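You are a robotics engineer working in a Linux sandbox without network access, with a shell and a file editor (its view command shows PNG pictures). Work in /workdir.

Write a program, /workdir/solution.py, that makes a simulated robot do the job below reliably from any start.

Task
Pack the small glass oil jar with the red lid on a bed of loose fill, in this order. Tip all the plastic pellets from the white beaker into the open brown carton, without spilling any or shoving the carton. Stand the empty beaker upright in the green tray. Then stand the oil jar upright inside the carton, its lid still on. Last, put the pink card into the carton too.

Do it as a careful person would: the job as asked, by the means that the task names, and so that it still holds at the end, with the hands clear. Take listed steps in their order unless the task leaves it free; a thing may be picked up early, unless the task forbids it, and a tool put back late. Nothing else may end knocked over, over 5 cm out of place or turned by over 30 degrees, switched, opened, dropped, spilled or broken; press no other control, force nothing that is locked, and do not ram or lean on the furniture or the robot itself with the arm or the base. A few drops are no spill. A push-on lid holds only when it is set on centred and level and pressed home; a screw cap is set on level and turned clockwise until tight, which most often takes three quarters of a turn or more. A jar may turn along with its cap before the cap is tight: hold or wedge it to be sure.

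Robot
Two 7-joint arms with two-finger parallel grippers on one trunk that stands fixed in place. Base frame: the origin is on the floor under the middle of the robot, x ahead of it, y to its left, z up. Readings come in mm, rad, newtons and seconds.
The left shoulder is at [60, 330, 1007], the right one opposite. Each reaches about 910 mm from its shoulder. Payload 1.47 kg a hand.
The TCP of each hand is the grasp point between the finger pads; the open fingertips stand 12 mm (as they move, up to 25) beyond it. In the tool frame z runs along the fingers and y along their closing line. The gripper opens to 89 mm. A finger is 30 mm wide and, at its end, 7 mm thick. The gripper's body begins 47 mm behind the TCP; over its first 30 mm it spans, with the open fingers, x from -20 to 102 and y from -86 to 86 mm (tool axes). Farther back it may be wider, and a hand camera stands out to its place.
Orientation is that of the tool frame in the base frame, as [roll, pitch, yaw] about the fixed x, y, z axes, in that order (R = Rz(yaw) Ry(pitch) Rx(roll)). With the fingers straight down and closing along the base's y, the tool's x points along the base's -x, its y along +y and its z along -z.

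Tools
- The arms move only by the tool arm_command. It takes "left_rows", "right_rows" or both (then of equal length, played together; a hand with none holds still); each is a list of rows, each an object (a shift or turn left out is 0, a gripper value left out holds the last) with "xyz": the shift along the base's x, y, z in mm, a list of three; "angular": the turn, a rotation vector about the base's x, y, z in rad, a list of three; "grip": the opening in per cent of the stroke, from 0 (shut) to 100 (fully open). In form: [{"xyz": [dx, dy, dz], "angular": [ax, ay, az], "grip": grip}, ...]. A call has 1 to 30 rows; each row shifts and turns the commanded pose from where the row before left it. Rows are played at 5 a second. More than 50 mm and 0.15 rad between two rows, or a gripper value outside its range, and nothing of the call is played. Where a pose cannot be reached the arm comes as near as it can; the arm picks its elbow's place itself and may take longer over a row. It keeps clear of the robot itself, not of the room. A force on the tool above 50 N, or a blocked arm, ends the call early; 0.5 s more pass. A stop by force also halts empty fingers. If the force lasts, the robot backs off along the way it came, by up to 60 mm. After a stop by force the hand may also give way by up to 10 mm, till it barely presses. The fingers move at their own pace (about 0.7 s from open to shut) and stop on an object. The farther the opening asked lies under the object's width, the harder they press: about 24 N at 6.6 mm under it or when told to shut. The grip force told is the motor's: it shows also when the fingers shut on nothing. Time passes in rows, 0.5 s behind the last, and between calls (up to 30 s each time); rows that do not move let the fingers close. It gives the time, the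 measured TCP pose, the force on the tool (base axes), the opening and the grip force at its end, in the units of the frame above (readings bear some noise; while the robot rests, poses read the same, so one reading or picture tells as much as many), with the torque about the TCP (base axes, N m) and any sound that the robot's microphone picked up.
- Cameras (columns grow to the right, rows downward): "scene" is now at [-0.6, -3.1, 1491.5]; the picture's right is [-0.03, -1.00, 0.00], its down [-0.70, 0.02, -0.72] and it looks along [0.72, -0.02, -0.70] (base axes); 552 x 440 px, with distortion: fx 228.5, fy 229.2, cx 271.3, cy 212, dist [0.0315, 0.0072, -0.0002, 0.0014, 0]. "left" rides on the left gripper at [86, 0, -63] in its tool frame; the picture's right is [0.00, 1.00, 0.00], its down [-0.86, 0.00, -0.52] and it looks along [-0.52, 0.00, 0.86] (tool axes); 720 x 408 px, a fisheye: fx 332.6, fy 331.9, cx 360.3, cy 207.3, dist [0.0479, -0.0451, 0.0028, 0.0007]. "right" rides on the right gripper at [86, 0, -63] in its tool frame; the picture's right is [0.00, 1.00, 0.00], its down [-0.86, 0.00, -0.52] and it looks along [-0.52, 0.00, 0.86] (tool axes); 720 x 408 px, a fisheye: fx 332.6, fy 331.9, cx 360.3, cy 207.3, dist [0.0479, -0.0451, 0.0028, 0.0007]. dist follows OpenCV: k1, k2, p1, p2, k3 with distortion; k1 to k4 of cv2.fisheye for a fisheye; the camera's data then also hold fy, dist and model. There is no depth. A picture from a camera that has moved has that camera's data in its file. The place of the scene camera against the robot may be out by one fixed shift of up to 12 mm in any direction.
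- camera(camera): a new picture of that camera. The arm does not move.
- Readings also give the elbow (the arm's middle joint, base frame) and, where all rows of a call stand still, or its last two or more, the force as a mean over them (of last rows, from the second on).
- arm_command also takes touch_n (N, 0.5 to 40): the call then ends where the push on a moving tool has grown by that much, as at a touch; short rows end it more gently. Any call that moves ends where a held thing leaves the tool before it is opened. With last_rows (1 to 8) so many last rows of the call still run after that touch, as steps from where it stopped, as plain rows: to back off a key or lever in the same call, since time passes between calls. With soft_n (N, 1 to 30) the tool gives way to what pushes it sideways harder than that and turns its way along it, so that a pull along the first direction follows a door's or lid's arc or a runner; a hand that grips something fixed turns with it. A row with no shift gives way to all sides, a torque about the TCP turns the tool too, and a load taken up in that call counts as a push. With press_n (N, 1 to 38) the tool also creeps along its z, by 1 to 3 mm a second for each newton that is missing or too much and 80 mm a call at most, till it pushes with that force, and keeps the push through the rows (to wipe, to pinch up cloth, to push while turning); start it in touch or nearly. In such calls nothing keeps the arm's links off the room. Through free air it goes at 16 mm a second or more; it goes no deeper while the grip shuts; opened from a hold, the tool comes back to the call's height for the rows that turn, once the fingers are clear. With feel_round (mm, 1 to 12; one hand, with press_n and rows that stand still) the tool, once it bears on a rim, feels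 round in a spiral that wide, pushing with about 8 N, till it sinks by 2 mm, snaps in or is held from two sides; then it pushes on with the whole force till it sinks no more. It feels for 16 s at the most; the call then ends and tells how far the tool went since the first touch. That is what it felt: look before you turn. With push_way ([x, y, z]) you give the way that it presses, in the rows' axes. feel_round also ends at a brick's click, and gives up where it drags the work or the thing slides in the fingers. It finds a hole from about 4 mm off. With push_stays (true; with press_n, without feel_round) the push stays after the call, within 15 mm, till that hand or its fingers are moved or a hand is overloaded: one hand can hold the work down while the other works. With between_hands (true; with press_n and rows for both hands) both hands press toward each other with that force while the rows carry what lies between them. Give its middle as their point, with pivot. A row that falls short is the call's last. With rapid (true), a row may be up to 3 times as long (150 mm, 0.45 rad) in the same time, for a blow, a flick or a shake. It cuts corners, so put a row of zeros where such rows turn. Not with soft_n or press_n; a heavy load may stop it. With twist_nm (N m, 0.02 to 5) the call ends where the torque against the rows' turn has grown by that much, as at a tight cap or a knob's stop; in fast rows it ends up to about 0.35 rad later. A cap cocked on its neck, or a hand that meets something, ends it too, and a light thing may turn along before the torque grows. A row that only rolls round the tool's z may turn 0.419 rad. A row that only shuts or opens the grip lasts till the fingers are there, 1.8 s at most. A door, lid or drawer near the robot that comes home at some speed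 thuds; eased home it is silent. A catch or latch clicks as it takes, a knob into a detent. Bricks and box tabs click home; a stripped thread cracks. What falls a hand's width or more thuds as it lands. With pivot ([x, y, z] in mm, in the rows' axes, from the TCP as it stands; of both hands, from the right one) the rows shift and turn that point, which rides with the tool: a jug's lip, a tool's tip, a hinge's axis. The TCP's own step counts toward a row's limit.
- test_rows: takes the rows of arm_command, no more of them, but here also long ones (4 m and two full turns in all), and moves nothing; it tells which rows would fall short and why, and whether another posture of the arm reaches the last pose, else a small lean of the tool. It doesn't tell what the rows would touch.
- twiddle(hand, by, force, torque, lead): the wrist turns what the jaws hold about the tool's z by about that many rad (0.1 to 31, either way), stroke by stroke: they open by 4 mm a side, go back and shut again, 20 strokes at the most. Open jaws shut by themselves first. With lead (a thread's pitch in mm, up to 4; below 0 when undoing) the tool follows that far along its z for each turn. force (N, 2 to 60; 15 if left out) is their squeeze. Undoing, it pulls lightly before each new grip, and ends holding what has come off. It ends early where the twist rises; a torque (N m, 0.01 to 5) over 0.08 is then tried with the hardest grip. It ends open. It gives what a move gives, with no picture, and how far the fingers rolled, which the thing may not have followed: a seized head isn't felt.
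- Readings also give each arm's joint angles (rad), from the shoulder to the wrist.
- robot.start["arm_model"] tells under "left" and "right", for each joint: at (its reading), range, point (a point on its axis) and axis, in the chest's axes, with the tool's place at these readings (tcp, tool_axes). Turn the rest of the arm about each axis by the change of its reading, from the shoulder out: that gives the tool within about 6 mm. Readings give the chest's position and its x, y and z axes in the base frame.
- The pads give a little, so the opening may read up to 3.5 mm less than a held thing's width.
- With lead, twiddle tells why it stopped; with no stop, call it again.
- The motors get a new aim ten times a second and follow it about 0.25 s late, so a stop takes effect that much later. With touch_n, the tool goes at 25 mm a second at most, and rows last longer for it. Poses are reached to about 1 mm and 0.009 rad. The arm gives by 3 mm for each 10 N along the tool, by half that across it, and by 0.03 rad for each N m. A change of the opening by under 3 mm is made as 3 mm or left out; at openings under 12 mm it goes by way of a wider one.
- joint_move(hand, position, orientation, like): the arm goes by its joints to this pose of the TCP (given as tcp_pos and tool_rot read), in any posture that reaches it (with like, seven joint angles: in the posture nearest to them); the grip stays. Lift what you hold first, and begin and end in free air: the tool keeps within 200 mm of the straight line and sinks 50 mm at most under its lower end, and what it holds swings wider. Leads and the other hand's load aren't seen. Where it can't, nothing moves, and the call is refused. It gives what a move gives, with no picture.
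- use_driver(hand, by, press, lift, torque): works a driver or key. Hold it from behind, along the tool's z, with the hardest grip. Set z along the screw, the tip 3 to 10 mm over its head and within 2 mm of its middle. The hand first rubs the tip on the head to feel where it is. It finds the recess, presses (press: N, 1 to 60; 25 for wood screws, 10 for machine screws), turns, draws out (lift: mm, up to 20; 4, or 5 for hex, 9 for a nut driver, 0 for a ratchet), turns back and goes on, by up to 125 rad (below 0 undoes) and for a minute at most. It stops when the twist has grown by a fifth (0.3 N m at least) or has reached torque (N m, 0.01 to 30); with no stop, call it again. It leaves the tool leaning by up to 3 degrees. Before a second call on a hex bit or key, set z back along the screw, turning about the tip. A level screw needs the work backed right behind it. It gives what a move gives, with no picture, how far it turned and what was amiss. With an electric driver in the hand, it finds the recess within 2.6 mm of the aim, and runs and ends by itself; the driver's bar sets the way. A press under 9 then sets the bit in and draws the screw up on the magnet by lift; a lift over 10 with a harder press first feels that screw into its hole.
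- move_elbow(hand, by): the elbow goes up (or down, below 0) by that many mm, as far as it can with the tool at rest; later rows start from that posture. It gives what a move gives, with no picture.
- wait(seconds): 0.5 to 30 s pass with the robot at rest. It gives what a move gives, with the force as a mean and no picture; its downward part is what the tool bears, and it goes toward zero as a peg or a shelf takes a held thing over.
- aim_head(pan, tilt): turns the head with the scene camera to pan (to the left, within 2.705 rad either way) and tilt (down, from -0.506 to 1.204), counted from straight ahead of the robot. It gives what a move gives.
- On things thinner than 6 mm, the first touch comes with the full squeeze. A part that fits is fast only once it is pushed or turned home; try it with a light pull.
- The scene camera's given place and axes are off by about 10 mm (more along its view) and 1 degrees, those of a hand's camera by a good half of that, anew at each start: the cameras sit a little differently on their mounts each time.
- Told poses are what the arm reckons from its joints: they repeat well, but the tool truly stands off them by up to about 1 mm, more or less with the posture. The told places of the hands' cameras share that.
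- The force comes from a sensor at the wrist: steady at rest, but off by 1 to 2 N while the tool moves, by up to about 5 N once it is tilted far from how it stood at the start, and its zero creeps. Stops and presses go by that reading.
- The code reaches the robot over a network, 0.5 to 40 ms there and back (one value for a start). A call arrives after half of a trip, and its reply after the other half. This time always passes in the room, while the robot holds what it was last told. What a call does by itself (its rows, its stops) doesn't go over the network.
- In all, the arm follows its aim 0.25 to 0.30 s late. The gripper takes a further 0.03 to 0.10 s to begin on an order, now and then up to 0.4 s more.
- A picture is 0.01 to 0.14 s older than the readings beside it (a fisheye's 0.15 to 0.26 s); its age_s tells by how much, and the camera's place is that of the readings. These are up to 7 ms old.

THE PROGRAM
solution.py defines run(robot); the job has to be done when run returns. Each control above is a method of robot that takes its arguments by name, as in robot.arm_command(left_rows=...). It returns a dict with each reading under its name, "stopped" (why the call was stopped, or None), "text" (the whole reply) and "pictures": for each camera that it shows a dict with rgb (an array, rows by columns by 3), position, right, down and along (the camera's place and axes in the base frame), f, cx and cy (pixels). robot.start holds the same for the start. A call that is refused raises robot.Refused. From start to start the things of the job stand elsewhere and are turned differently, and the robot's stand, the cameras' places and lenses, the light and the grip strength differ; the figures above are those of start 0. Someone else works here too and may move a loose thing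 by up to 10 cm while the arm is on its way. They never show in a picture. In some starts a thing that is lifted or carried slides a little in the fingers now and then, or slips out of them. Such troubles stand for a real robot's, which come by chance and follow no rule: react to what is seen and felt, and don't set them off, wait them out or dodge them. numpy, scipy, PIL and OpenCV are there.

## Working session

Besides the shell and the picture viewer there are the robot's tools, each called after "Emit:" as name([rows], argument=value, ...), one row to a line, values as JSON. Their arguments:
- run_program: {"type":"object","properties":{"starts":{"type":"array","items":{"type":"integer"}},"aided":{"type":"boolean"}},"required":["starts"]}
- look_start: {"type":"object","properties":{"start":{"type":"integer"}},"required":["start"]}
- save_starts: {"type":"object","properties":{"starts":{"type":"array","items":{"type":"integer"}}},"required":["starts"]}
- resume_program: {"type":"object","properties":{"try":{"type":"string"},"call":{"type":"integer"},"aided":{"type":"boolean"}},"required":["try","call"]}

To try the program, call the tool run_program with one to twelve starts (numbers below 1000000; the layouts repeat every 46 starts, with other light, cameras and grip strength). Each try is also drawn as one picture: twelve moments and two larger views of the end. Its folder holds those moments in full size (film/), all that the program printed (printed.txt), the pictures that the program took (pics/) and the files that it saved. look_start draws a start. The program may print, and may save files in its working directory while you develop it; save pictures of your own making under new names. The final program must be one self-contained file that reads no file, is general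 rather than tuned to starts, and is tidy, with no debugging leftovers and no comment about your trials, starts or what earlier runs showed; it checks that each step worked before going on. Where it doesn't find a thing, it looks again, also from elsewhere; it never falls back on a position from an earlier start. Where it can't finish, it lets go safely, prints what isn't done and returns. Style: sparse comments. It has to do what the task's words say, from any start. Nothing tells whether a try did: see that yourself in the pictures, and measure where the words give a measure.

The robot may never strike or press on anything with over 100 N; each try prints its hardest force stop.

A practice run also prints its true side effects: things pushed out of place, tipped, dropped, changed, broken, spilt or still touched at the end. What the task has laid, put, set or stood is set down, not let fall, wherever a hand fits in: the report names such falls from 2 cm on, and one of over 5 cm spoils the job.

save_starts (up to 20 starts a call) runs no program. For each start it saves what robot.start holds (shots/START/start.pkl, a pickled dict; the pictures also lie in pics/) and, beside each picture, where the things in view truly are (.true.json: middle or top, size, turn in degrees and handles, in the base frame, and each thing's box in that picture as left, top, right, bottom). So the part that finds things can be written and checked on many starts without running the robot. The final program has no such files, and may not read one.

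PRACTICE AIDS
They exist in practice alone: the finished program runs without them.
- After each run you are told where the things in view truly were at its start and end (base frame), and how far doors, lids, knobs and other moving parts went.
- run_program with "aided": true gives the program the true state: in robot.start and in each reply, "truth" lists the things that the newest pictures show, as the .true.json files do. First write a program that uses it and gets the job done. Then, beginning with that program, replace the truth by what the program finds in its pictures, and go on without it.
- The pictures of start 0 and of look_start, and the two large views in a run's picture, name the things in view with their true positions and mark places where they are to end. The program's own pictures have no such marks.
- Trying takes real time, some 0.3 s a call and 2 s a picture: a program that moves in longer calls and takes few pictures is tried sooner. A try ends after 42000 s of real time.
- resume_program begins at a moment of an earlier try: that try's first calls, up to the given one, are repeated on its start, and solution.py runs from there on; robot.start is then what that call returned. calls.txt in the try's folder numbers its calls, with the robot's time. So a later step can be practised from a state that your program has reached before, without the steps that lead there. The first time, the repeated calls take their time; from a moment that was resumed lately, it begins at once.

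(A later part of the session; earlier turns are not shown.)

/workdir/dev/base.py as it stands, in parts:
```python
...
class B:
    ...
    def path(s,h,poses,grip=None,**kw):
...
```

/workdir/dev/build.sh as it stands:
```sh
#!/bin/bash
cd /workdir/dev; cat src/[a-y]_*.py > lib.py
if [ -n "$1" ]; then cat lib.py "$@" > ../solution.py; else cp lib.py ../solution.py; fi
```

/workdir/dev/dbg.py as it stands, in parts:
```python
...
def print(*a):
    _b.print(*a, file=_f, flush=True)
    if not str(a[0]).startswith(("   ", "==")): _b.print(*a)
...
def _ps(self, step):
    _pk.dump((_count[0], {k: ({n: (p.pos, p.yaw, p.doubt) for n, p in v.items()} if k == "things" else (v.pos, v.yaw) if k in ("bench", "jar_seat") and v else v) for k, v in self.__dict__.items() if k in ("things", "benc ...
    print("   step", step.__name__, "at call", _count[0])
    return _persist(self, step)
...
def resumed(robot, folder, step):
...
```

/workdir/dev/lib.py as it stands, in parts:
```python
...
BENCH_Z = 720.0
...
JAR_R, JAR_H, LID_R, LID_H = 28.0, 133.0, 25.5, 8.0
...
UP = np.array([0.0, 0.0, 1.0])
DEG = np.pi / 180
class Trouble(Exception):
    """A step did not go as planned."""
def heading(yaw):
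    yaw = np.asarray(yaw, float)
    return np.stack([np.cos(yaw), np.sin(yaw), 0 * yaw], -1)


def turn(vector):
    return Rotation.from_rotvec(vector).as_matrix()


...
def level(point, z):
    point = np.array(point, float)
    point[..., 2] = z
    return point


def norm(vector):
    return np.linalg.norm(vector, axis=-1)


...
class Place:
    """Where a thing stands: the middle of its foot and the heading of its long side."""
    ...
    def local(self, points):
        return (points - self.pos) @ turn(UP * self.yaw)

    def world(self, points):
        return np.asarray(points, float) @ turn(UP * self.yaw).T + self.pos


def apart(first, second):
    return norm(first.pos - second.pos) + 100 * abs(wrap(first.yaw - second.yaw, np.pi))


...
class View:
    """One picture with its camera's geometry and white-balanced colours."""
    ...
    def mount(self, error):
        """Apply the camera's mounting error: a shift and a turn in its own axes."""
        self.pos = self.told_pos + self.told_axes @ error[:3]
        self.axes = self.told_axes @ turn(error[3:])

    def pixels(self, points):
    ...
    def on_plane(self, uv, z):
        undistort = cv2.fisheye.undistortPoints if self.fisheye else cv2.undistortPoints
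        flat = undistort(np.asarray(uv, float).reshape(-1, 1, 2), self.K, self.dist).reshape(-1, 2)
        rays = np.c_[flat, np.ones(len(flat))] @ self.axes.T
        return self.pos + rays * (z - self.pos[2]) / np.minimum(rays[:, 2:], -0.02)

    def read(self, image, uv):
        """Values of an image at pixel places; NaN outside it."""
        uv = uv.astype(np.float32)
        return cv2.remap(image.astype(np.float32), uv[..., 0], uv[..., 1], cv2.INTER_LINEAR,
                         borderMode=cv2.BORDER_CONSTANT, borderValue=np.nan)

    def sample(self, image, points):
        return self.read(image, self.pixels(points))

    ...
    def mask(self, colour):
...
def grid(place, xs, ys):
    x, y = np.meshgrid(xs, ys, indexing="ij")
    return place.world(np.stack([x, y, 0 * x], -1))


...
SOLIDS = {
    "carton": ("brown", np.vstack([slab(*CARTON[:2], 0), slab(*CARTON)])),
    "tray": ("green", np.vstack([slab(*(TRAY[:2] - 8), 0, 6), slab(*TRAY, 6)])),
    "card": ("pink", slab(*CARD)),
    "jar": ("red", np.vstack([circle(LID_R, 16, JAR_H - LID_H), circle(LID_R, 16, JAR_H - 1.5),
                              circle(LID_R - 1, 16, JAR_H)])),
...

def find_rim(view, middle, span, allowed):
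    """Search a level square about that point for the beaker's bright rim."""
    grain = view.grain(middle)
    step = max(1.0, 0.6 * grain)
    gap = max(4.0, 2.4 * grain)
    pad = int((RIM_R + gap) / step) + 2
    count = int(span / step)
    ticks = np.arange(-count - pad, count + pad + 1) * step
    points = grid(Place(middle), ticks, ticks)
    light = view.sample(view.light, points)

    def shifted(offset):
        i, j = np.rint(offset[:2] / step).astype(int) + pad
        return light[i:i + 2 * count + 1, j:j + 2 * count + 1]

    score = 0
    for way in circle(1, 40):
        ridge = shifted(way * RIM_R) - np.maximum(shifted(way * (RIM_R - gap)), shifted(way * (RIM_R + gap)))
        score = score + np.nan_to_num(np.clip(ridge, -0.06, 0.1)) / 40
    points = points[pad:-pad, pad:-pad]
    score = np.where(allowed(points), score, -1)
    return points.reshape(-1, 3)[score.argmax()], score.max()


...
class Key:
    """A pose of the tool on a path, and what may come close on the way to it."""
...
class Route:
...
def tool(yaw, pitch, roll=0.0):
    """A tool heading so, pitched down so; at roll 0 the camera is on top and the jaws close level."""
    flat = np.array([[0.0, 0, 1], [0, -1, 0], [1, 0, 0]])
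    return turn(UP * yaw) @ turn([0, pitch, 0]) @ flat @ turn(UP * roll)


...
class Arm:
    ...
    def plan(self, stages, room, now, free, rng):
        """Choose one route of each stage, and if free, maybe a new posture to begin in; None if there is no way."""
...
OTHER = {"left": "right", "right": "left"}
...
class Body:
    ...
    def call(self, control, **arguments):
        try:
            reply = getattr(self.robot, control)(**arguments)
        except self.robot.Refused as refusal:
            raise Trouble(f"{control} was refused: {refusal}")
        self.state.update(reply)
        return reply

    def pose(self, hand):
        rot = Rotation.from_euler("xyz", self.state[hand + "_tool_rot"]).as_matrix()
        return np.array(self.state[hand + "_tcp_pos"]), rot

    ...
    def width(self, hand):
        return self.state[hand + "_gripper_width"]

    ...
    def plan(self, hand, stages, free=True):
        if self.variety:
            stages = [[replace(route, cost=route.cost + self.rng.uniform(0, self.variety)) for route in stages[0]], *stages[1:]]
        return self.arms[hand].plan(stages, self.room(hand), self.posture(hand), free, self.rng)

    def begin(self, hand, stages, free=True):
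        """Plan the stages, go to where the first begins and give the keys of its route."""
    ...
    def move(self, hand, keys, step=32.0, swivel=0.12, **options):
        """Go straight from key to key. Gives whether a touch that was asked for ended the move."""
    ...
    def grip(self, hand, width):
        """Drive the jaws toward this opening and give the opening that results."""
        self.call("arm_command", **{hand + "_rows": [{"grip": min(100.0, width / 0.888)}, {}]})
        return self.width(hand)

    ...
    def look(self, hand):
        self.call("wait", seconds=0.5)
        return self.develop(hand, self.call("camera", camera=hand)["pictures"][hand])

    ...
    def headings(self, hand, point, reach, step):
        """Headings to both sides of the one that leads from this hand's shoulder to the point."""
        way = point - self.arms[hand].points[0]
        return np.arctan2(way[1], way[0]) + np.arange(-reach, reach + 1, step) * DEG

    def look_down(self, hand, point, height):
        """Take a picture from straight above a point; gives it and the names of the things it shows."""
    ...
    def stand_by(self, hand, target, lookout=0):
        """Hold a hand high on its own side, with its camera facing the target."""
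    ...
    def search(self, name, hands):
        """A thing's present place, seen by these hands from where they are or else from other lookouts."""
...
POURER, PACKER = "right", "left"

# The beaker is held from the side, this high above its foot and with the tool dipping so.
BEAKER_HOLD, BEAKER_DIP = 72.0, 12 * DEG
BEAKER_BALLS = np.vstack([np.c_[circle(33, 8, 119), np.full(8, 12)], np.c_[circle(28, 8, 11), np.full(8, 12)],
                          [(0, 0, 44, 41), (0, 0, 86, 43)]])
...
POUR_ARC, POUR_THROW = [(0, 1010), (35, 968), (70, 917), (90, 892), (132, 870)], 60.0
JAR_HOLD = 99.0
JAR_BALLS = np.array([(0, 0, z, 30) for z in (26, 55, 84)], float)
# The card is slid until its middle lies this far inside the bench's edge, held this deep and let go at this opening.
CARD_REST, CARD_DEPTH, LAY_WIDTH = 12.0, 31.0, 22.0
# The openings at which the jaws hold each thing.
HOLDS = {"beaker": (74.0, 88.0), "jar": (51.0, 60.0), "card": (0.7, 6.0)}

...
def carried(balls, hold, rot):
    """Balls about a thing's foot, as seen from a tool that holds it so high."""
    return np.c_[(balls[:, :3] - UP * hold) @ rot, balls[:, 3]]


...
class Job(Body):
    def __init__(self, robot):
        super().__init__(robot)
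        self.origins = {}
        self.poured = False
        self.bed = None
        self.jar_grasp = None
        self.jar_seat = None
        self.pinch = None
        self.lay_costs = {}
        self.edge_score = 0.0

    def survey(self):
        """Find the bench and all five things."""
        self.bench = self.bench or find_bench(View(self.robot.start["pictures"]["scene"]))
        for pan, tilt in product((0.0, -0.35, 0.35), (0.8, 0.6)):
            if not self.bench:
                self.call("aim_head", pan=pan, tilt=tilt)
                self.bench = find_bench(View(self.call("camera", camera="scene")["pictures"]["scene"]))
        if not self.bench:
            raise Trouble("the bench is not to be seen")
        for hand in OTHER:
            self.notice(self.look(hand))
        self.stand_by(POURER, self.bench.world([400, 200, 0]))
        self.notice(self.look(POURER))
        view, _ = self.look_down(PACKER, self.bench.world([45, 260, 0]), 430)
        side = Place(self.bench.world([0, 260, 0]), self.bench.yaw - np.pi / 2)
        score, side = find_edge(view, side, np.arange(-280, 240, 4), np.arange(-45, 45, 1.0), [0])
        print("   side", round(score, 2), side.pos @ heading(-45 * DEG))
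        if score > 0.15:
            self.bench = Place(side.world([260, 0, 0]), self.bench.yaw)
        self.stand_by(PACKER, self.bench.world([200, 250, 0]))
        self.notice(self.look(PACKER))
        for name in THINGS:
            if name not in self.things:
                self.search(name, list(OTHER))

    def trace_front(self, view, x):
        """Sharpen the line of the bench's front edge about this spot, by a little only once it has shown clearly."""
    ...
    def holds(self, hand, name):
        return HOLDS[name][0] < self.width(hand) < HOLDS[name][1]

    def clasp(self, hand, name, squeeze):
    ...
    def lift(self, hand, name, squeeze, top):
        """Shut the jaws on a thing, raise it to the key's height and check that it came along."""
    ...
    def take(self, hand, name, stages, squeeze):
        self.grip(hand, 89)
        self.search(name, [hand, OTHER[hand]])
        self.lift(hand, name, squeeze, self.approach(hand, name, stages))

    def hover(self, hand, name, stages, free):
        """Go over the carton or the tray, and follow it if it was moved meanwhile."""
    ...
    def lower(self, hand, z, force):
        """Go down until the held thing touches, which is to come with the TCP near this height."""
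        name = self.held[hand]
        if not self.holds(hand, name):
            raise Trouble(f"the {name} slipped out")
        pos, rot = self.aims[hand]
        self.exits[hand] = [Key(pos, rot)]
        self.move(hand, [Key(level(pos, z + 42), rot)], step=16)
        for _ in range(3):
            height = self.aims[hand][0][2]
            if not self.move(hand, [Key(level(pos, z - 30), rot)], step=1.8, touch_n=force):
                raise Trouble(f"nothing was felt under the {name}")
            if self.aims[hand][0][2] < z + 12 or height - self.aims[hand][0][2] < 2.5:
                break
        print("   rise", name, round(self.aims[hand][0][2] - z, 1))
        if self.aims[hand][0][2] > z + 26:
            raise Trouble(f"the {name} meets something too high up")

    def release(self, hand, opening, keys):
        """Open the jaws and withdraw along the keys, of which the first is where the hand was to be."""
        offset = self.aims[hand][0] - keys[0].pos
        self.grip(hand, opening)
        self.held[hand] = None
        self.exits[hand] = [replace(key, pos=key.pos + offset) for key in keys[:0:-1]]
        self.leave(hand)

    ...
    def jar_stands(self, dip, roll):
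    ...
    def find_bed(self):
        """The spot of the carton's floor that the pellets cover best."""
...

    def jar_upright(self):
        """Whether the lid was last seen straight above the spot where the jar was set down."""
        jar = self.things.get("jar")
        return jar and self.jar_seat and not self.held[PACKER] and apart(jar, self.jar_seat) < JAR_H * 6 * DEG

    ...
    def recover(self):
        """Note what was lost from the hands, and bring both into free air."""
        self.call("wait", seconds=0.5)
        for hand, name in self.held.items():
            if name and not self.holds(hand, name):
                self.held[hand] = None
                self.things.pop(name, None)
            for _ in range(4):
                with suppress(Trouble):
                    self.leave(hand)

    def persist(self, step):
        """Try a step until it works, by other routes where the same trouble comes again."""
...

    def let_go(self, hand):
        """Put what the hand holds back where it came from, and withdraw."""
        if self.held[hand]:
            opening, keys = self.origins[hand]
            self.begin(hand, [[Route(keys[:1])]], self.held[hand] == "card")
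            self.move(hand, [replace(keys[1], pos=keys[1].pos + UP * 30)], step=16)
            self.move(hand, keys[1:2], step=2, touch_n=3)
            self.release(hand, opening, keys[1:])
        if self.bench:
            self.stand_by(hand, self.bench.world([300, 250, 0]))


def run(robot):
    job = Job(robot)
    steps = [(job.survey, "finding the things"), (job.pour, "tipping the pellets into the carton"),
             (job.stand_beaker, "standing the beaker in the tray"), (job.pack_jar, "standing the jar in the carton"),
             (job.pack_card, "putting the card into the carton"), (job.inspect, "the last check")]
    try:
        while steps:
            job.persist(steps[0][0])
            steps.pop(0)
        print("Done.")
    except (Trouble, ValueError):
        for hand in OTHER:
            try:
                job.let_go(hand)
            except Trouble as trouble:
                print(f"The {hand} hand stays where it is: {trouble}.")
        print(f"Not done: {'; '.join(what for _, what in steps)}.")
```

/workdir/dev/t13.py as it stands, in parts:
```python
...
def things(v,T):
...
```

View /workdir/dev/o.png

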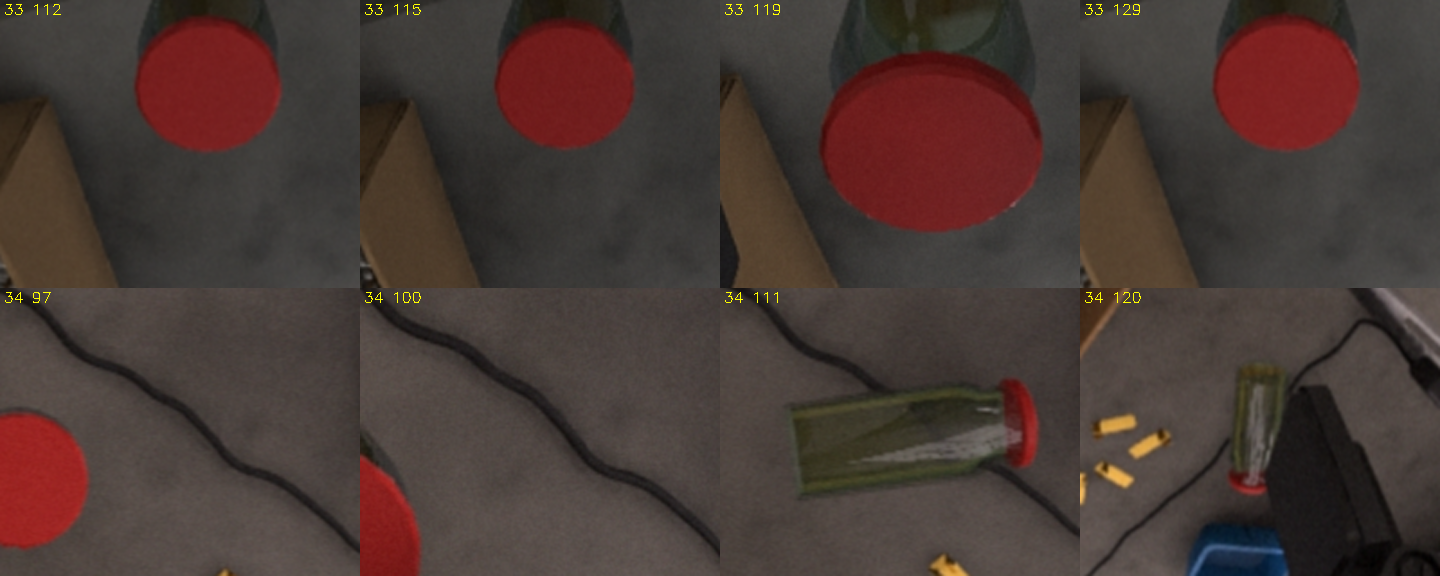

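```bash
cd /workdir/dev; cat > ed.py <<'E'
def sub(f,a,b,n=1):
    s=open(f).read(); assert s.count(a)>=1,(f,a); assert n==0 or s.count(a)==n,(f,a,s.count(a)); open(f,'w').write(s.replace(a,b))
def span(f,a,b,new):
    s=open(f).read(); i=s.index(a); j=s.index(b,i); open(f,'w').write(s[:i]+new+s[j:])
H='src/a_head.py';V='src/b_vision.py';P='src/c_plan.py';B='src/d_body.py';J='src/e_job.py'
E
python3 - <<'E'
from ed import *
sub(V,'''def find_rim(view''','''def lid_sag(view, foot):
    """How far the lid shows below its place on a jar whose foot is here."""
    red, sags, scores = view.mask("red") * 2.0 - 1, np.arange(0, 70, 2), []
    for sag in sags:
        corners = view.pixels(SOLIDS["jar"][1] + foot - UP * sag).astype(np.int32)
        patch = cv2.fillConvexPoly(np.zeros(red.shape, np.uint8), cv2.convexHull(corners), 1)
        scores.append(red[patch > 0].sum())
    return sags[np.argmax(scores)]


def find_fallen_jar(view, near):
    """An olive body with a red end: the point of its axis in the lid, heading for the foot; None if there is none."""
    olive = (view.blue < -0.1) & (view.red < 0.03) & (view.red > -0.3)
    along, across = np.arange(25, 125, 4), np.arange(-42, 43, 4)
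    weights = np.where(abs(across) < JAR_R, 1 / 14, -1 / 8)
    best, most = None, 0.4
    for lid in view.on_plane(cv2.connectedComponentsWithStats(view.mask("red"))[3], BENCH_Z + JAR_R)[1:]:
        if norm((lid - near)[:2]) < 350:
            for yaw in np.arange(0, 360, 2) * DEG:
                score = np.nan_to_num(view.sample(olive, grid(Place(lid, yaw), along, across))).mean(0) @ weights
                if score > most:
                    best, most = Place(lid, yaw), score
    print("   fallen", most)
    return best


def find_rim(view''')
sub(J,'''HOLDS = {"beaker": (74.0, 88.0), "jar": (51.0, 60.0), "card": (0.7, 6.0)}''','''HOLDS = {"beaker": (74.0, 88.5), "jar": (42.0, 60.0), "fallen jar": (42.0, 60.0), "card": (0.7, 6.0)}''')
sub(J,'''JAR_HOLD = 99.0
''','''JAR_HOLD, FALLEN_HOLD = 99.0, 76.0
''')
sub(J,'''        return HOLDS[name][0] < self.width(hand) < HOLDS[name][1]
''','''        return HOLDS[name][0] < self.width(hand) < HOLDS[name][1] and self.state[hand + "_grasp_force"] > 3

    def sag(self, hand):
        """How far a held jar has slid down in the fingers."""
        if self.held[hand] != "jar":
            return 0
        sag = lid_sag(self.look(hand), self.pose(hand)[0] - UP * JAR_HOLD)
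        print("   sag", sag)
        return sag
''')
sub(J,'''        name = self.held[hand]
        if not self.holds(hand, name):
            raise Trouble(f"the {name} slipped out")
        pos, rot''','''        name, z = self.held[hand], z + self.sag(hand)
        if not self.holds(hand, name):
            raise Trouble(f"the {name} slipped out")
        pos, rot''')
sub(J,'''    # The beaker

''','''    def put_back(self, hand):
        """Set what the hand holds down where it came from."""
        name, (opening, keys) = self.held[hand], self.origins[hand]
        self.begin(hand, [[Route(keys[:1])]], name == "card")
        if name == "card":
            self.move(hand, [replace(keys[1], pos=keys[1].pos + UP * 30)], step=16)
            self.move(hand, keys[1:2], step=2, touch_n=3)
        else:
            self.lower(hand, keys[1].pos[2], 3)
        self.release(hand, opening, keys[1:])

    # The beaker

''')
span(J,'    def jar_upright','    # The card','''    def fallen_grasps(self, jar, dip):
        pos, routes = jar.world([JAR_H - LID_H / 2 - FALLEN_HOLD, 0, 0]), []
        for lean in (0, -12, 12):
            rot = turn(heading(jar.yaw) * lean * DEG) @ tool(jar.yaw, np.pi / 2 - dip, np.pi)
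            grasp, load = pos - 6 * rot[:, 2], carried(JAR_BALLS, FALLEN_HOLD, tool(0, dip))
            routes.append(Route([Key(grasp - 140 * rot[:, 2], rot, 76), Key(grasp, rot, 76, skip=("bench",)),
                                 Key(grasp + UP * 190, rot, 56, load, ("bench",))], abs(lean) / 30))
        return routes

    def fallen_stands(self, spots, dip):
        load, routes = carried(JAR_BALLS, FALLEN_HOLD, tool(0, dip)), []
        for foot in spots:
            for yaw in self.headings(PACKER, foot, 90, 15):
                rot = tool(yaw, dip)
                pos = level(foot, BENCH_Z + FALLEN_HOLD) - 6 * heading(yaw)
                near = pos - 65 * rot[:, 2]
                routes.append(Route([Key(pos + UP * 160, rot, 56, load), Key(pos, rot, 76, load, ("bench",)),
                                     Key(near, rot, 76), Key(near + UP * 140, rot, 76)]))
        return routes

    def take_fallen_jar(self):
        """Look where the jar was last; if it lies on its side there, take it across the body."""
        self.grip(PACKER, 76)
        spot = level(self.things["jar"].pos, BENCH_Z)
        view, seen = self.look_down(PACKER, spot, 420)
        jar = "jar" not in seen and find_fallen_jar(view, spot)
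        jar = jar and find_fallen_jar(self.look_down(PACKER, jar.pos, 300)[0], jar.pos)
        if not jar:
            return
        print("   lying", jar, [t for t in self.state.get("truth") or [] if t["name"] == "oil jar"])
        self.things["jar"] = Place(level(jar.pos, BENCH_Z - JAR_H), doubt=np.inf)
        spots = [spot, self.origins[PACKER][1][1].pos, jar.world([JAR_H / 2, 0, 0])]
        for dip in np.array([15, 0, 25]) * DEG:
            self.rightings = self.fallen_stands(spots, dip)
            grasps = self.fallen_grasps(jar, dip)
            if self.plan(PACKER, [grasps]) and self.plan(PACKER, [self.rightings]):
                keys = self.begin(PACKER, [grasps])
                self.exits[PACKER] = keys[:1]
                self.move(PACKER, [replace(keys[1], pos=keys[1].pos - 55 * keys[1].rot[:, 2])], step=16)
                if self.move(PACKER, keys[1:2], step=4, touch_n=4):
                    raise Trouble("the fingers met something beside the fallen jar")
                return self.lift(PACKER, "fallen jar", 0, keys[2])
        raise Trouble("the fallen jar is out of reach")

    def right_jar(self):
        """Stand the jar up again on the bench if it has fallen over."""
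        if not self.held[PACKER] and self.things["jar"].doubt == np.inf:
            self.take_fallen_jar()
        if self.held[PACKER] == "fallen jar":
            keys = self.begin(PACKER, [self.rightings])
            self.lower(PACKER, keys[1].pos[2], 4)
            self.things["jar"] = Place(level(keys[1].pos, BENCH_Z), doubt=np.inf)
            self.release(PACKER, 76, keys[1:])

    def jar_upright(self):
        """Whether the lid was last seen straight above the spot where the jar was set down."""
        jar = self.things["jar"]
        return (self.jar_seat and not self.held[PACKER] and jar.doubt < np.inf
                and apart(jar, self.jar_seat) < JAR_H * 6 * DEG)

    def pack_jar(self):
        self.right_jar()
        if not self.jar_upright():
            if not self.held[PACKER]:
                self.stand_by(POURER, self.things["carton"].pos)
                if self.bed is None:
                    self.find_bed()
                self.take(PACKER, "jar", self.jar_stages, 0)
            if self.sag(PACKER) > 14:
                self.put_back(PACKER)
                raise Trouble("the jar slid in the fingers")
            keys = self.hover(PACKER, "carton", lambda: [self.jar_stands(*self.jar_grasp)], False)
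            self.lower(PACKER, keys[1].pos[2], 5)
            self.jar_seat = Place(level(keys[1].pos, BENCH_Z + self.bed[2]))
            self.things["jar"] = replace(self.jar_seat, doubt=np.inf)
            self.release(PACKER, 76, keys[1:])
        self.search("jar", [PACKER, POURER])
        print("   lean", apart(self.things["jar"], self.jar_seat) / JAR_H / DEG)
        if not self.jar_upright():
            raise Trouble("the jar leans")

''')
sub(J,'''        self.jar_seat = None
''','''        self.jar_seat = None
        self.rightings = []
''')
sub(J,'''                self.things.pop(name, None)
            for _''','''                self.things[name.split()[-1]] = Place(level(self.pose(hand)[0], BENCH_Z), doubt=np.inf)
            for _''')
span(J,'    def let_go','def run(robot)','''    def let_go(self, hand):
        if self.held[hand]:
            self.put_back(hand)
        if self.bench:
            self.stand_by(hand, self.bench.world([300, 250, 0]))


''')
E
./build.sh dbg.py; cat > t28.py <<'E'
import pickle,numpy as np,cv2,cam,glob,os
from lib import *
for d,f,foot in (('027_start33','030_start33/pics/109_left.png',(519.6,333.6,968.6-99)),('027_start33','029_start33/pics/108_left.png',(519.3,333.2,830.8-99)),('027_start34','031_start34/pics/108_left.png',(700.1,400.3,969.1-99))):
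    n,s=pickle.load(open(f'/workdir/runs/{d}/state_pack_jar.pkl','rb'))
    v=View(cam.load('/workdir/runs/'+f),s['white']['left']); v.mount(s['mounts']['left'])
    print(lid_sag(v,np.array(foot)))
import time
for d,P,n0 in (('027_start33',(547,253,748),140),('027_start34',(791,400,751),108)):
    n,s=pickle.load(open(f'/workdir/runs/{d}/state_pack_jar.pkl','rb'))
    for f in [f for f in sorted(glob.glob(f'/workdir/runs/{d}/pics/*left.png')) if int(os.path.basename(f)[:3])>n0][:6]:
        v=View(cam.load(f),s['white']['left']); v.mount(s['mounts']['left'])
        t=time.time(); j=find_fallen_jar(v,np.array(P,float)); print(f[-12:],v.pos.round(),j and (j.world([62-4,0,0]).round(),round(j.yaw/DEG)),P,round(time.time()-t,1))
E
python3 t28.py
```

```text
0
0
36
   fallen 0.7058398421587688
146_left.png [ 455.  401. 1007.] (array([552., 234., 748.]), 100) (547, 253, 748) 0.0
   fallen 0.7729394525272903
156_left.png [ 426.  222. 1239.] (array([550., 245., 748.]), 104) (547, 253, 748) 0.0
   fallen 0.8599281507860203
178_left.png [ 467.  405. 1138.] (array([550., 238., 748.]), 102) (547, 253, 748) 0.0
   fallen 0.6371819153095463
191_left.png [ 295.  152. 1298.] (array([550., 246., 748.]), 112) (547, 253, 748) 0.0
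   fallen 0.7312911503416087
213_left.png [ 315.  385. 1217.] (array([549., 241., 748.]), 102) (547, 253, 748) 0.0
   fallen 0.7228369088677158
224_left.png [ 315.  385. 1217.] (array([549., 241., 748.]), 102) (547, 253, 748) 0.0
   fallen 0.7382449699299677
111_left.png [ 710.  464. 1072.] (array([810., 399., 748.]), 180) (791, 400, 751) 0.0
   fallen 0.4379492182883301
120_left.png [ 422.  219. 1244.] (array([810., 396., 748.]), 178) (791, 400, 751) 0.0
   fallen 0.4
142_left.png [ 463.  405. 1143.] None (791, 400, 751) 0.0
   fallen 0.4069593983835408
155_left.png [ 291.  147. 1302.] (array([808., 395., 748.]), 184) (791, 400, 751) 0.0
   fallen 0.4
178_left.png [ 310.  384. 1221.] None (791, 400, 751) 0.1
   fallen 0.4
189_left.png [ 310.  384. 1221.] None (791, 400, 751) 0.0
```

```bash
cd /workdir/dev; python3 --version; python3 - <<'E'
from ed import *
sub(J,'name.split()[-1]','name.removeprefix("fallen ")')
sub(J,'Place(level(jar.pos, BENCH_Z - JAR_H), doubt=np.inf)','Place(level(jar.pos, BENCH_Z), doubt=np.inf)')
sub(J,'''Key(grasp - 140 * rot[:, 2], rot, 76), Key(grasp, rot, 76, skip=("bench",)),
                                 Key(grasp + UP * 190, rot, 56, load, ("bench",))]''','''Key(grasp - 160 * rot[:, 2], rot, 76), Key(grasp, rot, 76, skip=("bench", "jar")),
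                                 Key(grasp + UP * 190, rot, 56, load, ("bench", "jar"))]''')
sub(J,'''Key(pos + UP * 160, rot, 56, load), Key(pos, rot, 76, load, ("bench",)),
                                     Key(near, rot, 76), Key(near + UP * 140, rot, 76)]''','''Key(pos + UP * 160, rot, 56, load, ("jar",)), Key(pos, rot, 76, load, ("jar", "bench")),
                                     Key(near, rot, 76, skip=("jar",)), Key(near + UP * 140, rot, 76, skip=("jar",))]''')
sub(J,'''            keys = self.begin(PACKER, [self.rightings])
''','''            keys = self.begin(PACKER, [self.rightings])
''')
sub(J,'JAR_H - LID_H / 2 - FALLEN_HOLD','JAR_H - FALLEN_HOLD')
E
cat > x12.py <<'E'

def run(robot):
    job = resumed(robot, "027_start34", "pack_jar")
    job.bed = np.array([60., -6, 13]); job.things["carton"] = job.things["carton"]
    job.origins[PACKER] = (89, [None, Key(np.array([700., 400, 819]), None)])
    job.things["jar"] = Place(np.array([700., 400, 720]), doubt=np.inf)
    job.call("wait", seconds=1)
    job.persist(job.pack_jar)
E
./build.sh dbg.py x12.py
```

```text
Python 3.13.15
```

Emit:
resume_program(try="027_start34", call=87, aided=true)

```text
start 34: the program crashed; ended at 208 s after 58 calls; force stops 0; side effects: oil jar tipped; oil jar was dropped, not set down; picture: runs/032_start34/film.png
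truly, at the start (base frame, mm): pellet beaker middle [652.0, -177.0, 785.0], turned -36.0 degrees; packing carton middle [514.0, 190.0, 780.0], turned 146.0 degrees; tray middle [793.0, -382.0, 737.0], turned 135.0 degrees; oil jar middle [699.0, 401.0, 782.0], turned -37.0 degrees; lot card middle [455.0, -78.0, 721.0], turned 147.0 degrees
truly, at the end (base frame, mm): pellet beaker middle [797.0, -388.0, 789.0], turned -83.0 degrees; packing carton middle [514.0, 190.0, 780.0], turned 146.0 degrees; tray middle [793.0, -382.0, 737.0], turned 135.0 degrees; oil jar middle [791.0, 400.0, 751.0], turned -88.0 degrees; lot card middle [455.0, -78.0, 721.0], turned 147.0 degrees; lid middle [857.0, 400.0, 756.0], turned -88.0 degrees; work lamp plug middle [677.0, 526.0, 860.0], turned 45.0 degrees; brass contact middle [830.0, 291.0, 727.0], turned -54.0 degrees; brass contact middle [872.0, 253.0, 727.0], turned 50.0 degrees; brass contact middle [802.0, 252.0, 727.0], turned 102.0 degrees; small parts bin middle [1007.0, 405.0, 745.0], turned -105.0 degrees; brass contact middle [892.0, 211.0, 727.0], turned -7.0 degrees; work lamp cord middle [1004.0, 270.0, 729.0]; brass contact middle [933.0, 85.0, 727.0], turned -149.0 degrees; brass contact middle [827.0, 64.0, 727.0], turned -135.0 degrees; brass contact middle [742.0, 64.0, 727.0], turned -142.0 degrees
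pack_jar: the fallen jar is out of reach
pack_jar: the fallen jar is out of reach
pack_jar: the fallen jar is out of reach
pack_jar: the fallen jar is out of reach
pack_jar: the fallen jar is out of reach
pack_jar: the fallen jar is out of reach
pack_jar: the fallen jar is out of reach
Traceback (most recent call last):
  File "solution.py", line 1602, in run
    job.persist(job.pack_jar)
    ~~~~~~~~~~~^^^^^^^^^^^^^^
  File "solution.py", line 1576, in _ps
    return _persist(self, step)
  File "solution.py", line 1491, in persist
    return step()
  File "solution.py", line 1239, in pack_jar
    self.right_jar()
    ~~~~~~~~~~~~~~^^
  File "solution.py", line 1225, in right_jar
    self.take_fallen_jar()
    ~~~~~~~~~~~~~~~~~~~~^^
  File "solution.py", line 1220, in take_fallen_jar
    raise Trouble("the fallen jar is out of reach")
<run_path>.Trouble: the fallen jar is out of reach
```

```bash
cd /workdir/runs; cat $(ls -d 0*_start34 | tail -1)/dbg.txt | cut -c1-260 | head -70
```

```text
   step pack_jar at call 63
   grip 64 left 76.1 0.0 [-0.2, 0.0, 0.2] [700.2, 400.3, 969.1]
   plan [14] (0.01, 'direct') (0.2s)
   look 67 t=154 from [ 700.  400. 1156.]
   fallen 0.7552594851170267
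   plan [14] (0.03, 'direct') (0.1s)
   look 70 t=158 from [ 869.  404. 1064.]
   fallen 0.8546874952340399
   lying Place(pos=array([859.7, 398.4, 748. ]), yaw=np.float64(3.1764992386296798), doubt=0.0) [{'name': 'oil jar', 'centre': [791.0, 400.0, 751.0], 'size': [56.0, 55.0, 125.0], 'yaw': -88.0, 'tilt': 86, 'foot_top_z': [710.0, 793.0]}]
   plan [3] None (0.0s)
   plan [3] None (0.0s)
   plan [3] None (0.0s)
pack_jar: the fallen jar is out of reach
   grip 72 left 76.1 0.1 [-0.3, 0.0, 0.5] [844.7, 386.1, 946.0]
   plan [14] (0.01, 'direct') (0.1s)
   look 75 t=163 from [ 860.  400. 1155.]
   fallen 0.8798660763672419
   plan [14] (0.01, 'direct') (0.1s)
   look 78 t=166 from [ 861.  401. 1064.]
   fallen 0.8498772398701735
   lying Place(pos=array([860. , 397.9, 748. ]), yaw=np.float64(3.141592653589793), doubt=0.0) [{'name': 'oil jar', 'centre': [791.0, 400.0, 751.0], 'size': [56.0, 55.0, 125.0], 'yaw': -88.0, 'tilt': 86, 'foot_top_z': [710.0, 793.0]}]
   plan [3] None (0.0s)
   plan [3] None (0.0s)
   plan [3] None (0.0s)
pack_jar: the fallen jar is out of reach
   grip 80 left 76.1 0.1 [-0.2, -0.2, 0.6] [836.6, 383.3, 946.0]
   plan [14] (0.19, 'direct') (0.1s)
   look 83 t=171 from [ 860.  399. 1156.]
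   fallen 0.8659619135516029
   plan [14] (0.39, 'direct') (0.1s)
   look 86 t=173 from [ 861.  399. 1064.]
   fallen 0.8448549115232059
   lying Place(pos=array([859.7, 398. , 748. ]), yaw=np.float64(3.141592653589793), doubt=0.0) [{'name': 'oil jar', 'centre': [791.0, 400.0, 751.0], 'size': [56.0, 55.0, 125.0], 'yaw': -88.0, 'tilt': 86, 'foot_top_z': [710.0, 793.0]}]
   plan [3] None (0.0s)
   plan [3] None (0.0s)
   plan [3] None (0.0s)
pack_jar: the fallen jar is out of reach
   grip 88 left 76.1 0.0 [-0.2, 0.0, 0.5] [837.2, 381.6, 945.6]
   plan [14] (0.03, 'direct') (0.1s)
   look 91 t=178 from [ 860.  399. 1156.]
   fallen 0.8794029014451162
   plan [14] (0.53, [0.3, 0.8, -0.6, 1.4, 0.7, 0.5, -0.4]) (0.1s)
   look 95 t=183 from [ 862.  398. 1064.]
   fallen 0.8711049067122596
   lying Place(pos=array([860.3, 397.6, 748. ]), yaw=np.float64(3.141592653589793), doubt=0.0) [{'name': 'oil jar', 'centre': [791.0, 400.0, 751.0], 'size': [56.0, 55.0, 125.0], 'yaw': -88.0, 'tilt': 86, 'foot_top_z': [710.0, 793.0]}]
   plan [3] None (0.0s)
   plan [3] None (0.0s)
   plan [3] None (0.0s)
pack_jar: the fallen jar is out of reach
   grip 97 left 76.1 0.0 [-0.2, -0.2, 0.5] [832.1, 396.7, 945.5]
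   plan [14] (0.09, 'direct') (0.1s)
   look 100 t=188 from [ 860.  398. 1156.]
   fallen 0.882299108164651
   plan [14] (0.11, 'direct') (0.1s)
   look 103 t=191 from [ 862.  399. 1064.]
   fallen 0.8611837320162782
   lying Place(pos=array([859.8, 398.5, 748. ]), yaw=np.float64(3.1066860685499065), doubt=0.0) [{'name': 'oil jar', 'centre': [791.0, 400.0, 751.0], 'size': [56.0, 55.0, 125.0], 'yaw': -88.0, 'tilt': 86, 'foot_top_z': [710.0, 793.0]}]
   plan [3] None (0.0s)
   plan [3] None (0.0s)
   plan [3] None (0.0s)
pack_jar: the fallen jar is out of reach
   grip 105 left 76.1 0.1 [-0.3, -0.4, 0.3] [837.3, 382.9, 945.3]
   plan [14] (0.31, [0.5, 0.8, -0.9, 1.2, 0.8, 0.8, -0.4]) (0.1s)
   look 108 t=196 from [ 860.  399. 1155.]
   fallen 0.8694280130522591
   plan [14] (0.55, 'direct') (0.1s)
   look 111 t=199 from [ 862.  397. 1064.]
   fallen 0.8636328088385717
   lying Place(pos=array([860.3, 397.4, 748. ]), yaw=np.float64(3.141592653589793), doubt=0.0) [{'name': 'oil jar', 'centre': [791.0, 400.0, 751.0], 'size': [56.0, 55.0, 125.0], 'yaw': -88.0, 'tilt': 86, 'foot_top_z': [710.0, 793.0]}]
   plan [3] None (0.0s)
```

```bash
cd /workdir/dev; python3 - <<'E'
from ed import *
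span(J,'    def fallen_stands','    def jar_upright','''    def fallen_stands(self, dip):
        """Ways to stand the jar near its first place; a hand that would then point upward only lays it there."""
        load, routes = carried(JAR_BALLS, FALLEN_HOLD, tool(0, dip)), []
        for nearer in (0, 70, 140):
            foot = self.jar_home - nearer * heading(self.headings(PACKER, self.jar_home, 0, 1)[0])
            for yaw in self.headings(PACKER, foot, 90, 15) if self.bench.local(foot)[0] > 60 else []:
                rot = tool(yaw, dip) if dip >= 0 else tool(yaw, np.pi / 2 - dip, np.pi)
                pos = foot + UP * (FALLEN_HOLD if dip >= 0 else JAR_R) - 6 * rot[:, 2]
                near = pos - 65 * rot[:, 2]
                routes.append(Route([Key(pos + UP * 160, rot, 56, load, ("jar",)), Key(pos, rot, 76, load, ("jar", "bench")),
                                     Key(near, rot, 76, skip=("jar", "bench")), Key(near + UP * 140, rot, 76, skip=("jar",))],
                                    np.sign(dip + DEG) * nearer / 300))
        return routes

    def take_fallen_jar(self):
        """Look where the jar was last; if it lies on its side there, take it across the body."""
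        self.grip(PACKER, 76)
        spot = level(self.things["jar"].pos, BENCH_Z)
        view, seen = self.look_down(PACKER, spot, 420)
        jar = "jar" not in seen and find_fallen_jar(view, spot)
        jar = jar and find_fallen_jar(self.look_down(PACKER, level(jar.pos, BENCH_Z), 330)[0], jar.pos)
        if not jar:
            return
        print("   lying", jar, [t for t in self.state.get("truth") or [] if t["name"] == "oil jar"])
        self.things["jar"] = Place(level(jar.pos, BENCH_Z), doubt=np.inf)
        for dip in np.array([15, 0, 25, -20, -35]) * DEG:
            grasps, self.rightings = self.fallen_grasps(jar, dip), self.fallen_stands(dip)
            if self.plan(PACKER, [grasps]) and self.plan(PACKER, [self.rightings]):
                keys = self.begin(PACKER, [grasps])
                self.exits[PACKER] = keys[:1]
                self.move(PACKER, [replace(keys[1], pos=keys[1].pos - 55 * keys[1].rot[:, 2])], step=16)
                if self.move(PACKER, keys[1:2], step=4, touch_n=4):
                    raise Trouble("the fingers met something beside the fallen jar")
                return self.lift(PACKER, "fallen jar", 0, keys[2])
        raise Trouble("the fallen jar is out of reach")

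    def right_jar(self):
        """Stand the jar up again on the bench if it has fallen over."""
        for _ in range(4):
            if not self.held[PACKER] and self.things["jar"].doubt == np.inf:
                self.take_fallen_jar()
            if self.held[PACKER] != "fallen jar":
                return
            keys = self.begin(PACKER, [self.rightings])
            self.lower(PACKER, keys[1].pos[2], 4)
            self.things["jar"] = Place(level(keys[1].pos, BENCH_Z), doubt=np.inf)
            self.release(PACKER, 76, keys[1:])

''')
sub(J,'''        self.jar_seat = None
        self.rightings''','''        self.jar_home = None
        self.jar_seat = None
        self.rightings''')
sub(J,'''            if name not in self.things:
                self.search(name, list(OTHER))
''','''            if name not in self.things:
                self.search(name, list(OTHER))
        self.jar_home = self.things["jar"].pos
''')
sub('x12.py','''job.origins[PACKER] = (89, [None, Key(np.array([700., 400, 819]), None)])''','job.jar_home = np.array([700., 400, 720])')
sub('dbg.py','"held", "jar_seat")','"held", "jar_seat", "jar_home")')
E
./build.sh dbg.py x12.py
```

```text
(no output)
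```

Emit:
resume_program(try="027_start34", call=87, aided=true)

```text
start 34: the program ran to its end; ended at 543 s after 239 calls; force stops 0; side effects: none; picture: runs/033_start34/film.png
truly, at the start (base frame, mm): pellet beaker middle [652.0, -177.0, 785.0], turned -36.0 degrees; packing carton middle [514.0, 190.0, 780.0], turned 146.0 degrees; tray middle [793.0, -382.0, 737.0], turned 135.0 degrees; oil jar middle [699.0, 401.0, 782.0], turned -37.0 degrees; lot card middle [455.0, -78.0, 721.0], turned 147.0 degrees
truly, at the end (base frame, mm): pellet beaker middle [797.0, -388.0, 789.0], turned -83.0 degrees; packing carton middle [514.0, 190.0, 780.0], turned 146.0 degrees; tray middle [793.0, -382.0, 737.0], turned 135.0 degrees; oil jar middle [563.0, 146.0, 798.0], turned 75.0 degrees; lot card middle [455.0, -78.0, 721.0], turned 147.0 degrees; lid middle [563.0, 146.0, 865.0], turned 75.0 degrees; brass contact middle [742.0, 64.0, 727.0], turned -142.0 degrees; brass contact middle [802.0, 252.0, 727.0], turned 102.0 degrees; brass contact middle [827.0, 64.0, 727.0], turned -135.0 degrees; brass contact middle [792.0, -28.0, 727.0], turned -134.0 degrees; brass contact middle [830.0, 291.0, 727.0], turned -54.0 degrees; work lamp plug middle [677.0, 526.0, 860.0], turned 45.0 degrees; brass contact middle [872.0, 253.0, 727.0], turned 50.0 degrees; brass contact middle [892.0, 211.0, 727.0], turned -7.0 degrees
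pack_jar: the jar is nowhere to be seen
pack_jar: stopped in row 8 (left hand): the held thing left the tool; the commanded pose is now the measured one
pack_jar: stopped in row 10 (left hand): the held thing left the tool; the commanded pose is now the measured one
pack_jar: the jar slid in the fingers
```

```bash
cd /workdir/runs; cat $(ls -d 0*_start34 | tail -1)/dbg.txt | cut -c1-200 | head -75
```

```text
   step pack_jar at call 63
   grip 64 left 76.1 0.0 [-0.1, 0.1, 0.2] [700.2, 400.3, 969.1]
   plan [14] (0.01, 'direct') (0.1s)
   look 67 t=154 from [ 699.  400. 1156.]
   fallen 0.7495772886489117
   plan [14] (0.03, 'direct') (0.1s)
   look 70 t=158 from [ 868.  401. 1067.]
   fallen 0.8571149538204605
   lying Place(pos=array([859.4, 398.7, 748. ]), yaw=np.float64(3.1764992386296798), doubt=0.0) [{'name': 'oil jar', 'centre': [791.0, 400.0, 751.0], 'size': [56.0, 55.0, 125.0], 'yaw': -88.0, 'tilt':
   plan [3] None (0.0s)
   plan [3] None (0.0s)
   plan [3] None (0.0s)
   plan [3] (0.61, [0.6, 0.8, -1.0, 1.5, 0.9, 0.9, -0.6]) (0.1s)
   plan [13] (0.45, 'direct') (0.2s)
   plan [3] (0.42, [0.7, 1.0, -1.2, 1.5, 1.1, 1.0, -0.6]) (0.1s)
   MOVED 78 arm_command jar [ 0. -3.  0.] to [791. 397. 751.] tilt 86 yaw -86.0
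   grip 78 left 54.7 21.4 [-0.4, 0.2, 0.5] [799.9, 396.2, 753.7]
   MOVED 79 arm_command jar [-1. -1. 12.] to [790. 396. 763.] tilt 86 yaw -86.0
   MOVED 80 arm_command jar [  1.   1. 179.] to [791. 397. 942.] tilt 86 yaw -86.0
   plan [13] (0.68, [0.6, 0.9, -1.0, 1.2, 0.4, 1.3, 1.4]) (0.2s)
   MOVED 81 joint_move jar [-47.  -9. -21.] to [744. 388. 921.] tilt 93 yaw -44.0
   MOVED 82 joint_move jar [-43.   3. -13.] to [701. 391. 908.] tilt 81 yaw 12.0
   MOVED 83 arm_command jar [   0.    0. -121.] to [701. 391. 787.] tilt 76 yaw 16.0
   MOVED 84 arm_command jar [  0.  -1. -39.] to [701. 390. 748.] tilt 89 yaw 7.0
   stop 84 arm_command stopped in row 28 (left hand): TOUCH [([-0.2, -0.1, -1.8], [0.04, -0.02, 0.0], [700.0, 397.5, 749.9])]
   rise fallen jar -3.7
   grip 85 left 75.6 0.0 [-0.3, 0.1, -0.2] [700.0, 397.5, 749.9]
   grip 88 left 75.6 0.0 [0.1, 0.1, -0.2] [702.2, 376.2, 950.9]
   plan [14] (0.03, 'direct') (0.1s)
   look 91 t=202 from [ 700.  398. 1156.]
   fallen 0.8643275648355484
   plan [14] (0.01, 'direct') (0.1s)
   look 94 t=204 from [ 694.  461. 1066.]
   fallen 0.8018359371594019
   lying Place(pos=array([693.7, 456.6, 748. ]), yaw=np.float64(4.817108735504349), doubt=0.0) [{'name': 'oil jar', 'centre': [699.0, 390.0, 748.0], 'size': [56.0, 55.0, 125.0], 'yaw': 7.0, 'tilt': 89
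   plan [3] None (0.0s)
   plan [3] None (0.0s)
   plan [3] None (0.0s)
   plan [3] (0.45, 'direct') (0.1s)
   plan [13] (0.44, 'direct') (0.2s)
   plan [3] (0.45, 'direct') (0.1s)
   grip 98 left 54.5 22.4 [0.1, -0.1, 0.0] [700.0, 397.8, 753.3]
   MOVED 99 arm_command jar [ 0.  0. 12.] to [701. 390. 760.] tilt 89 yaw 6.0
   MOVED 100 arm_command jar [  0.   0. 177.] to [701. 390. 937.] tilt 87 yaw 8.0
   plan [13] (0.42, 'direct') (0.2s)
   MOVED 101 arm_command jar [  0.   0. -30.] to [701. 390. 907.] tilt 87 yaw 8.0
   MOVED 102 arm_command jar [   1.    0. -118.] to [702. 390. 789.] tilt 87 yaw 8.0
   MOVED 103 arm_command jar [ -1.   0. -41.] to [701. 390. 748.] tilt 89 yaw 6.0
   stop 103 arm_command stopped in row 26 (left hand): TOUCH [([-0.3, -0.1, -1.9], [0.02, -0.05, 0.0], [700.5, 397.9, 753.3])]
   rise fallen jar -0.3
   grip 104 left 76.1 0.0 [-0.4, 0.0, 0.0] [700.5, 397.9, 753.3]
   grip 107 left 76.1 0.0 [0.0, 0.0, -0.4] [703.0, 375.6, 954.6]
   plan [14] (0.03, 'direct') (0.1s)
   look 110 t=238 from [ 700.  398. 1155.]
   fallen 0.8697405116898672
   plan [14] (0.01, 'direct') (0.1s)
   look 113 t=241 from [ 695.  460. 1066.]
   fallen 0.7912262867071799
   lying Place(pos=array([695.2, 456.6, 748. ]), yaw=np.float64(4.852015320544236), doubt=0.0) [{'name': 'oil jar', 'centre': [700.0, 390.0, 748.0], 'size': [56.0, 55.0, 125.0], 'yaw': 6.0, 'tilt': 89
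   plan [3] None (0.0s)
   plan [3] None (0.1s)
   plan [3] None (0.0s)
   plan [3] (0.36, 'direct') (0.1s)
   plan [13] (0.44, 'direct') (0.2s)
   plan [3] (0.36, 'direct') (0.1s)
   MOVED 117 arm_command jar [4. 0. 0.] to [704. 390. 748.] tilt 89 yaw 8.0
   grip 117 left 54.5 21.9 [-0.9, 0.1, 2.1] [703.3, 398.1, 753.9]
   MOVED 118 arm_command jar [ 1.  0. 11.] to [705. 390. 759.] tilt 89 yaw 8.0
   MOVED 119 arm_command jar [ -1.   1. 179.] to [704. 391. 938.] tilt 89 yaw 8.0
   plan [13] (0.42, 'direct') (0.2s)
   MOVED 120 arm_command jar [ -4.  -1. -31.] to [700. 390. 907.] tilt 89 yaw 6.0
   MOVED 121 arm_command jar [   1.    0. -118.] to [701. 390. 789.] tilt 89 yaw 6.0
   MOVED 122 arm_command jar [  1.   0. -41.] to [702. 390. 748.] tilt 89 yaw 6.0
   stop 122 arm_command stopped in row 26 (left hand): TOUCH [([0.2, 0.3, -0.5], [0.04, -0.02, -0.01], [701.1, 398.2, 753.9])]
   rise fallen jar 0.3
```

```bash
cd /workdir/runs; tail -n +76 033_start34/dbg.txt | grep -vE "   plan|   look|fallen 0" | cut -c1-150 | tail -n +12 | head -90
```

```text
   grip 142 left 76.1 0.1 [-0.3, 0.0, 0.2] [699.3, 396.9, 753.6]
   grip 146 left 88.8 0.1 [-0.3, 0.0, 0.0] [701.9, 374.2, 954.6]
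pack_jar: the jar is nowhere to be seen
   grip 195 left 76.1 0.1 [-0.2, -0.2, -0.2] [408.6, 384.1, 1151.3]
   lying Place(pos=array([696.3, 456.7, 748. ]), yaw=np.float64(4.817108735504349), doubt=0.0) [{'name': 'oil jar', 'centre': [702.0, 390.0, 748.0], '
   grip 208 left 55.2 22.0 [-0.1, -0.4, -0.1] [702.4, 397.8, 753.6]
   MOVED 209 arm_command jar [ 0.  0. 12.] to [703. 390. 759.] tilt 90 yaw 6.0
   MOVED 210 arm_command jar [  0.   0. 179.] to [703. 390. 938.] tilt 90 yaw 6.0
   MOVED 211 arm_command jar [ -2.   0. -31.] to [701. 390. 907.] tilt 89 yaw 6.0
   MOVED 212 arm_command jar [   0.    0. -118.] to [701. 390. 789.] tilt 89 yaw 7.0
   MOVED 213 arm_command jar [  0.   1. -42.] to [701. 391. 747.] tilt 90 yaw 6.0
   stop 213 arm_command stopped in row 26 (left hand): TOUCH [([0.2, -0.1, -2.0], [0.05, 0.03, 0.01], [700.2, 398.2, 753.5])]
   rise fallen jar -0.1
   MOVED 214 arm_command jar [11.  1.  1.] to [712. 392. 748.] tilt 89 yaw 7.0
   grip 214 left 75.6 0.4 [-0.1, -0.2, 0.0] [700.4, 397.2, 753.7]
   grip 217 left 75.6 0.0 [-0.2, -0.3, -0.2] [702.9, 375.7, 954.7]
   lying Place(pos=array([708.1, 458.4, 748. ]), yaw=np.float64(4.782202150464463), doubt=0.0) [{'name': 'oil jar', 'centre': [712.0, 392.0, 748.0], '
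   grip 227 left 55.2 21.7 [0.1, -0.6, 0.2] [712.2, 398.9, 753.7]
   MOVED 228 arm_command jar [ 0. -1. 11.] to [713. 391. 759.] tilt 90 yaw 6.0
   MOVED 229 arm_command jar [ 10.  10. -11.] to [723. 401. 748.] tilt 89 yaw 15.0
   stop 229 arm_command stopped in row 8 (left hand): the held thing left the tool [([0.0, -0.5, -0.1], [0.07, 0.02, 0.01], [712.5, 398.9, 890.6])]
   text 229 ['heard: thud']
pack_jar: stopped in row 8 (left hand): the held thing left the tool; the commanded pose is now the measured one
   grip 231 left 76.1 0.0 [0.0, -0.2, 0.2] [712.4, 398.7, 890.3]
   lying Place(pos=array([723.7, 468.7, 748. ]), yaw=np.float64(4.71238898038469), doubt=0.0) [{'name': 'oil jar', 'centre': [723.0, 401.0, 748.0], 's
   grip 241 left 54.5 21.6 [-0.4, 0.7, 0.4] [724.0, 408.5, 752.9]
   MOVED 242 arm_command jar [ 0. -1. 12.] to [724. 400. 760.] tilt 89 yaw 29.0
   MOVED 243 arm_command jar [ -6. -32.  25.] to [718. 368. 785.] tilt 7 yaw 99.0
   stop 243 arm_command stopped in row 10 (left hand): the held thing left the tool [([-0.2, 0.0, -0.3], [0.03, -0.02, -0.01], [724.0, 409.9, 924.4])]
pack_jar: stopped in row 10 (left hand): the held thing left the tool; the commanded pose is now the measured one
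   MOVED 244 wait jar [ 9.  0. -3.] to [727. 368. 782.] tilt 0 yaw 99.0
   grip 245 left 76.1 0.1 [-0.3, -0.4, -0.1] [723.9, 410.1, 924.4]
   grip 250 left 88.8 0.1 [-0.4, -0.1, 0.5] [700.6, 392.8, 1037.4]
   grip 260 left 55.7 21.6 [0.1, 0.0, 0.3] [726.2, 366.6, 819.5]
   INHAND 261 jar [-1.1  0.  36.3] tilt 0 tooltilt -90 0 w 55.7
   INHAND 262 jar [-1.9  0.3 73.8] tilt 0 tooltilt -90 0 w 49.9
   sag 36
   sag 36
   stop 269 arm_command stopped in row 26 (left hand): TOUCH [([-0.1, -0.3, -1.4], [0.06, -0.03, 0.02], [726.9, 366.6, 856.1])]
   rise jar 1.1
   grip 270 left 88.3 0.0 [-0.1, -0.3, 0.2] [726.9, 366.6, 856.1]
pack_jar: the jar slid in the fingers
   grip 275 left 88.3 0.0 [0.0, -0.1, 0.1] [728.2, 365.2, 1016.1]
   grip 285 left 55.7 22.0 [-0.5, 0.7, 0.1] [724.0, 365.4, 819.2]
   INHAND 286 jar [-1.  -0.3 36.4] tilt 0 tooltilt -90 0 w 55.7
   sag 0
   sag 0
   stop 296 arm_command stopped in row 26 (left hand): TOUCH [([-0.5, -0.1, 0.9], [0.01, -0.07, 0.0], [563.6, 146.2, 833.9])]
   rise jar 1.9
   grip 297 left 76.3 0.1 [-0.4, -0.3, -0.1] [563.2, 146.6, 832.6]
   lean 1.362767024178653
```

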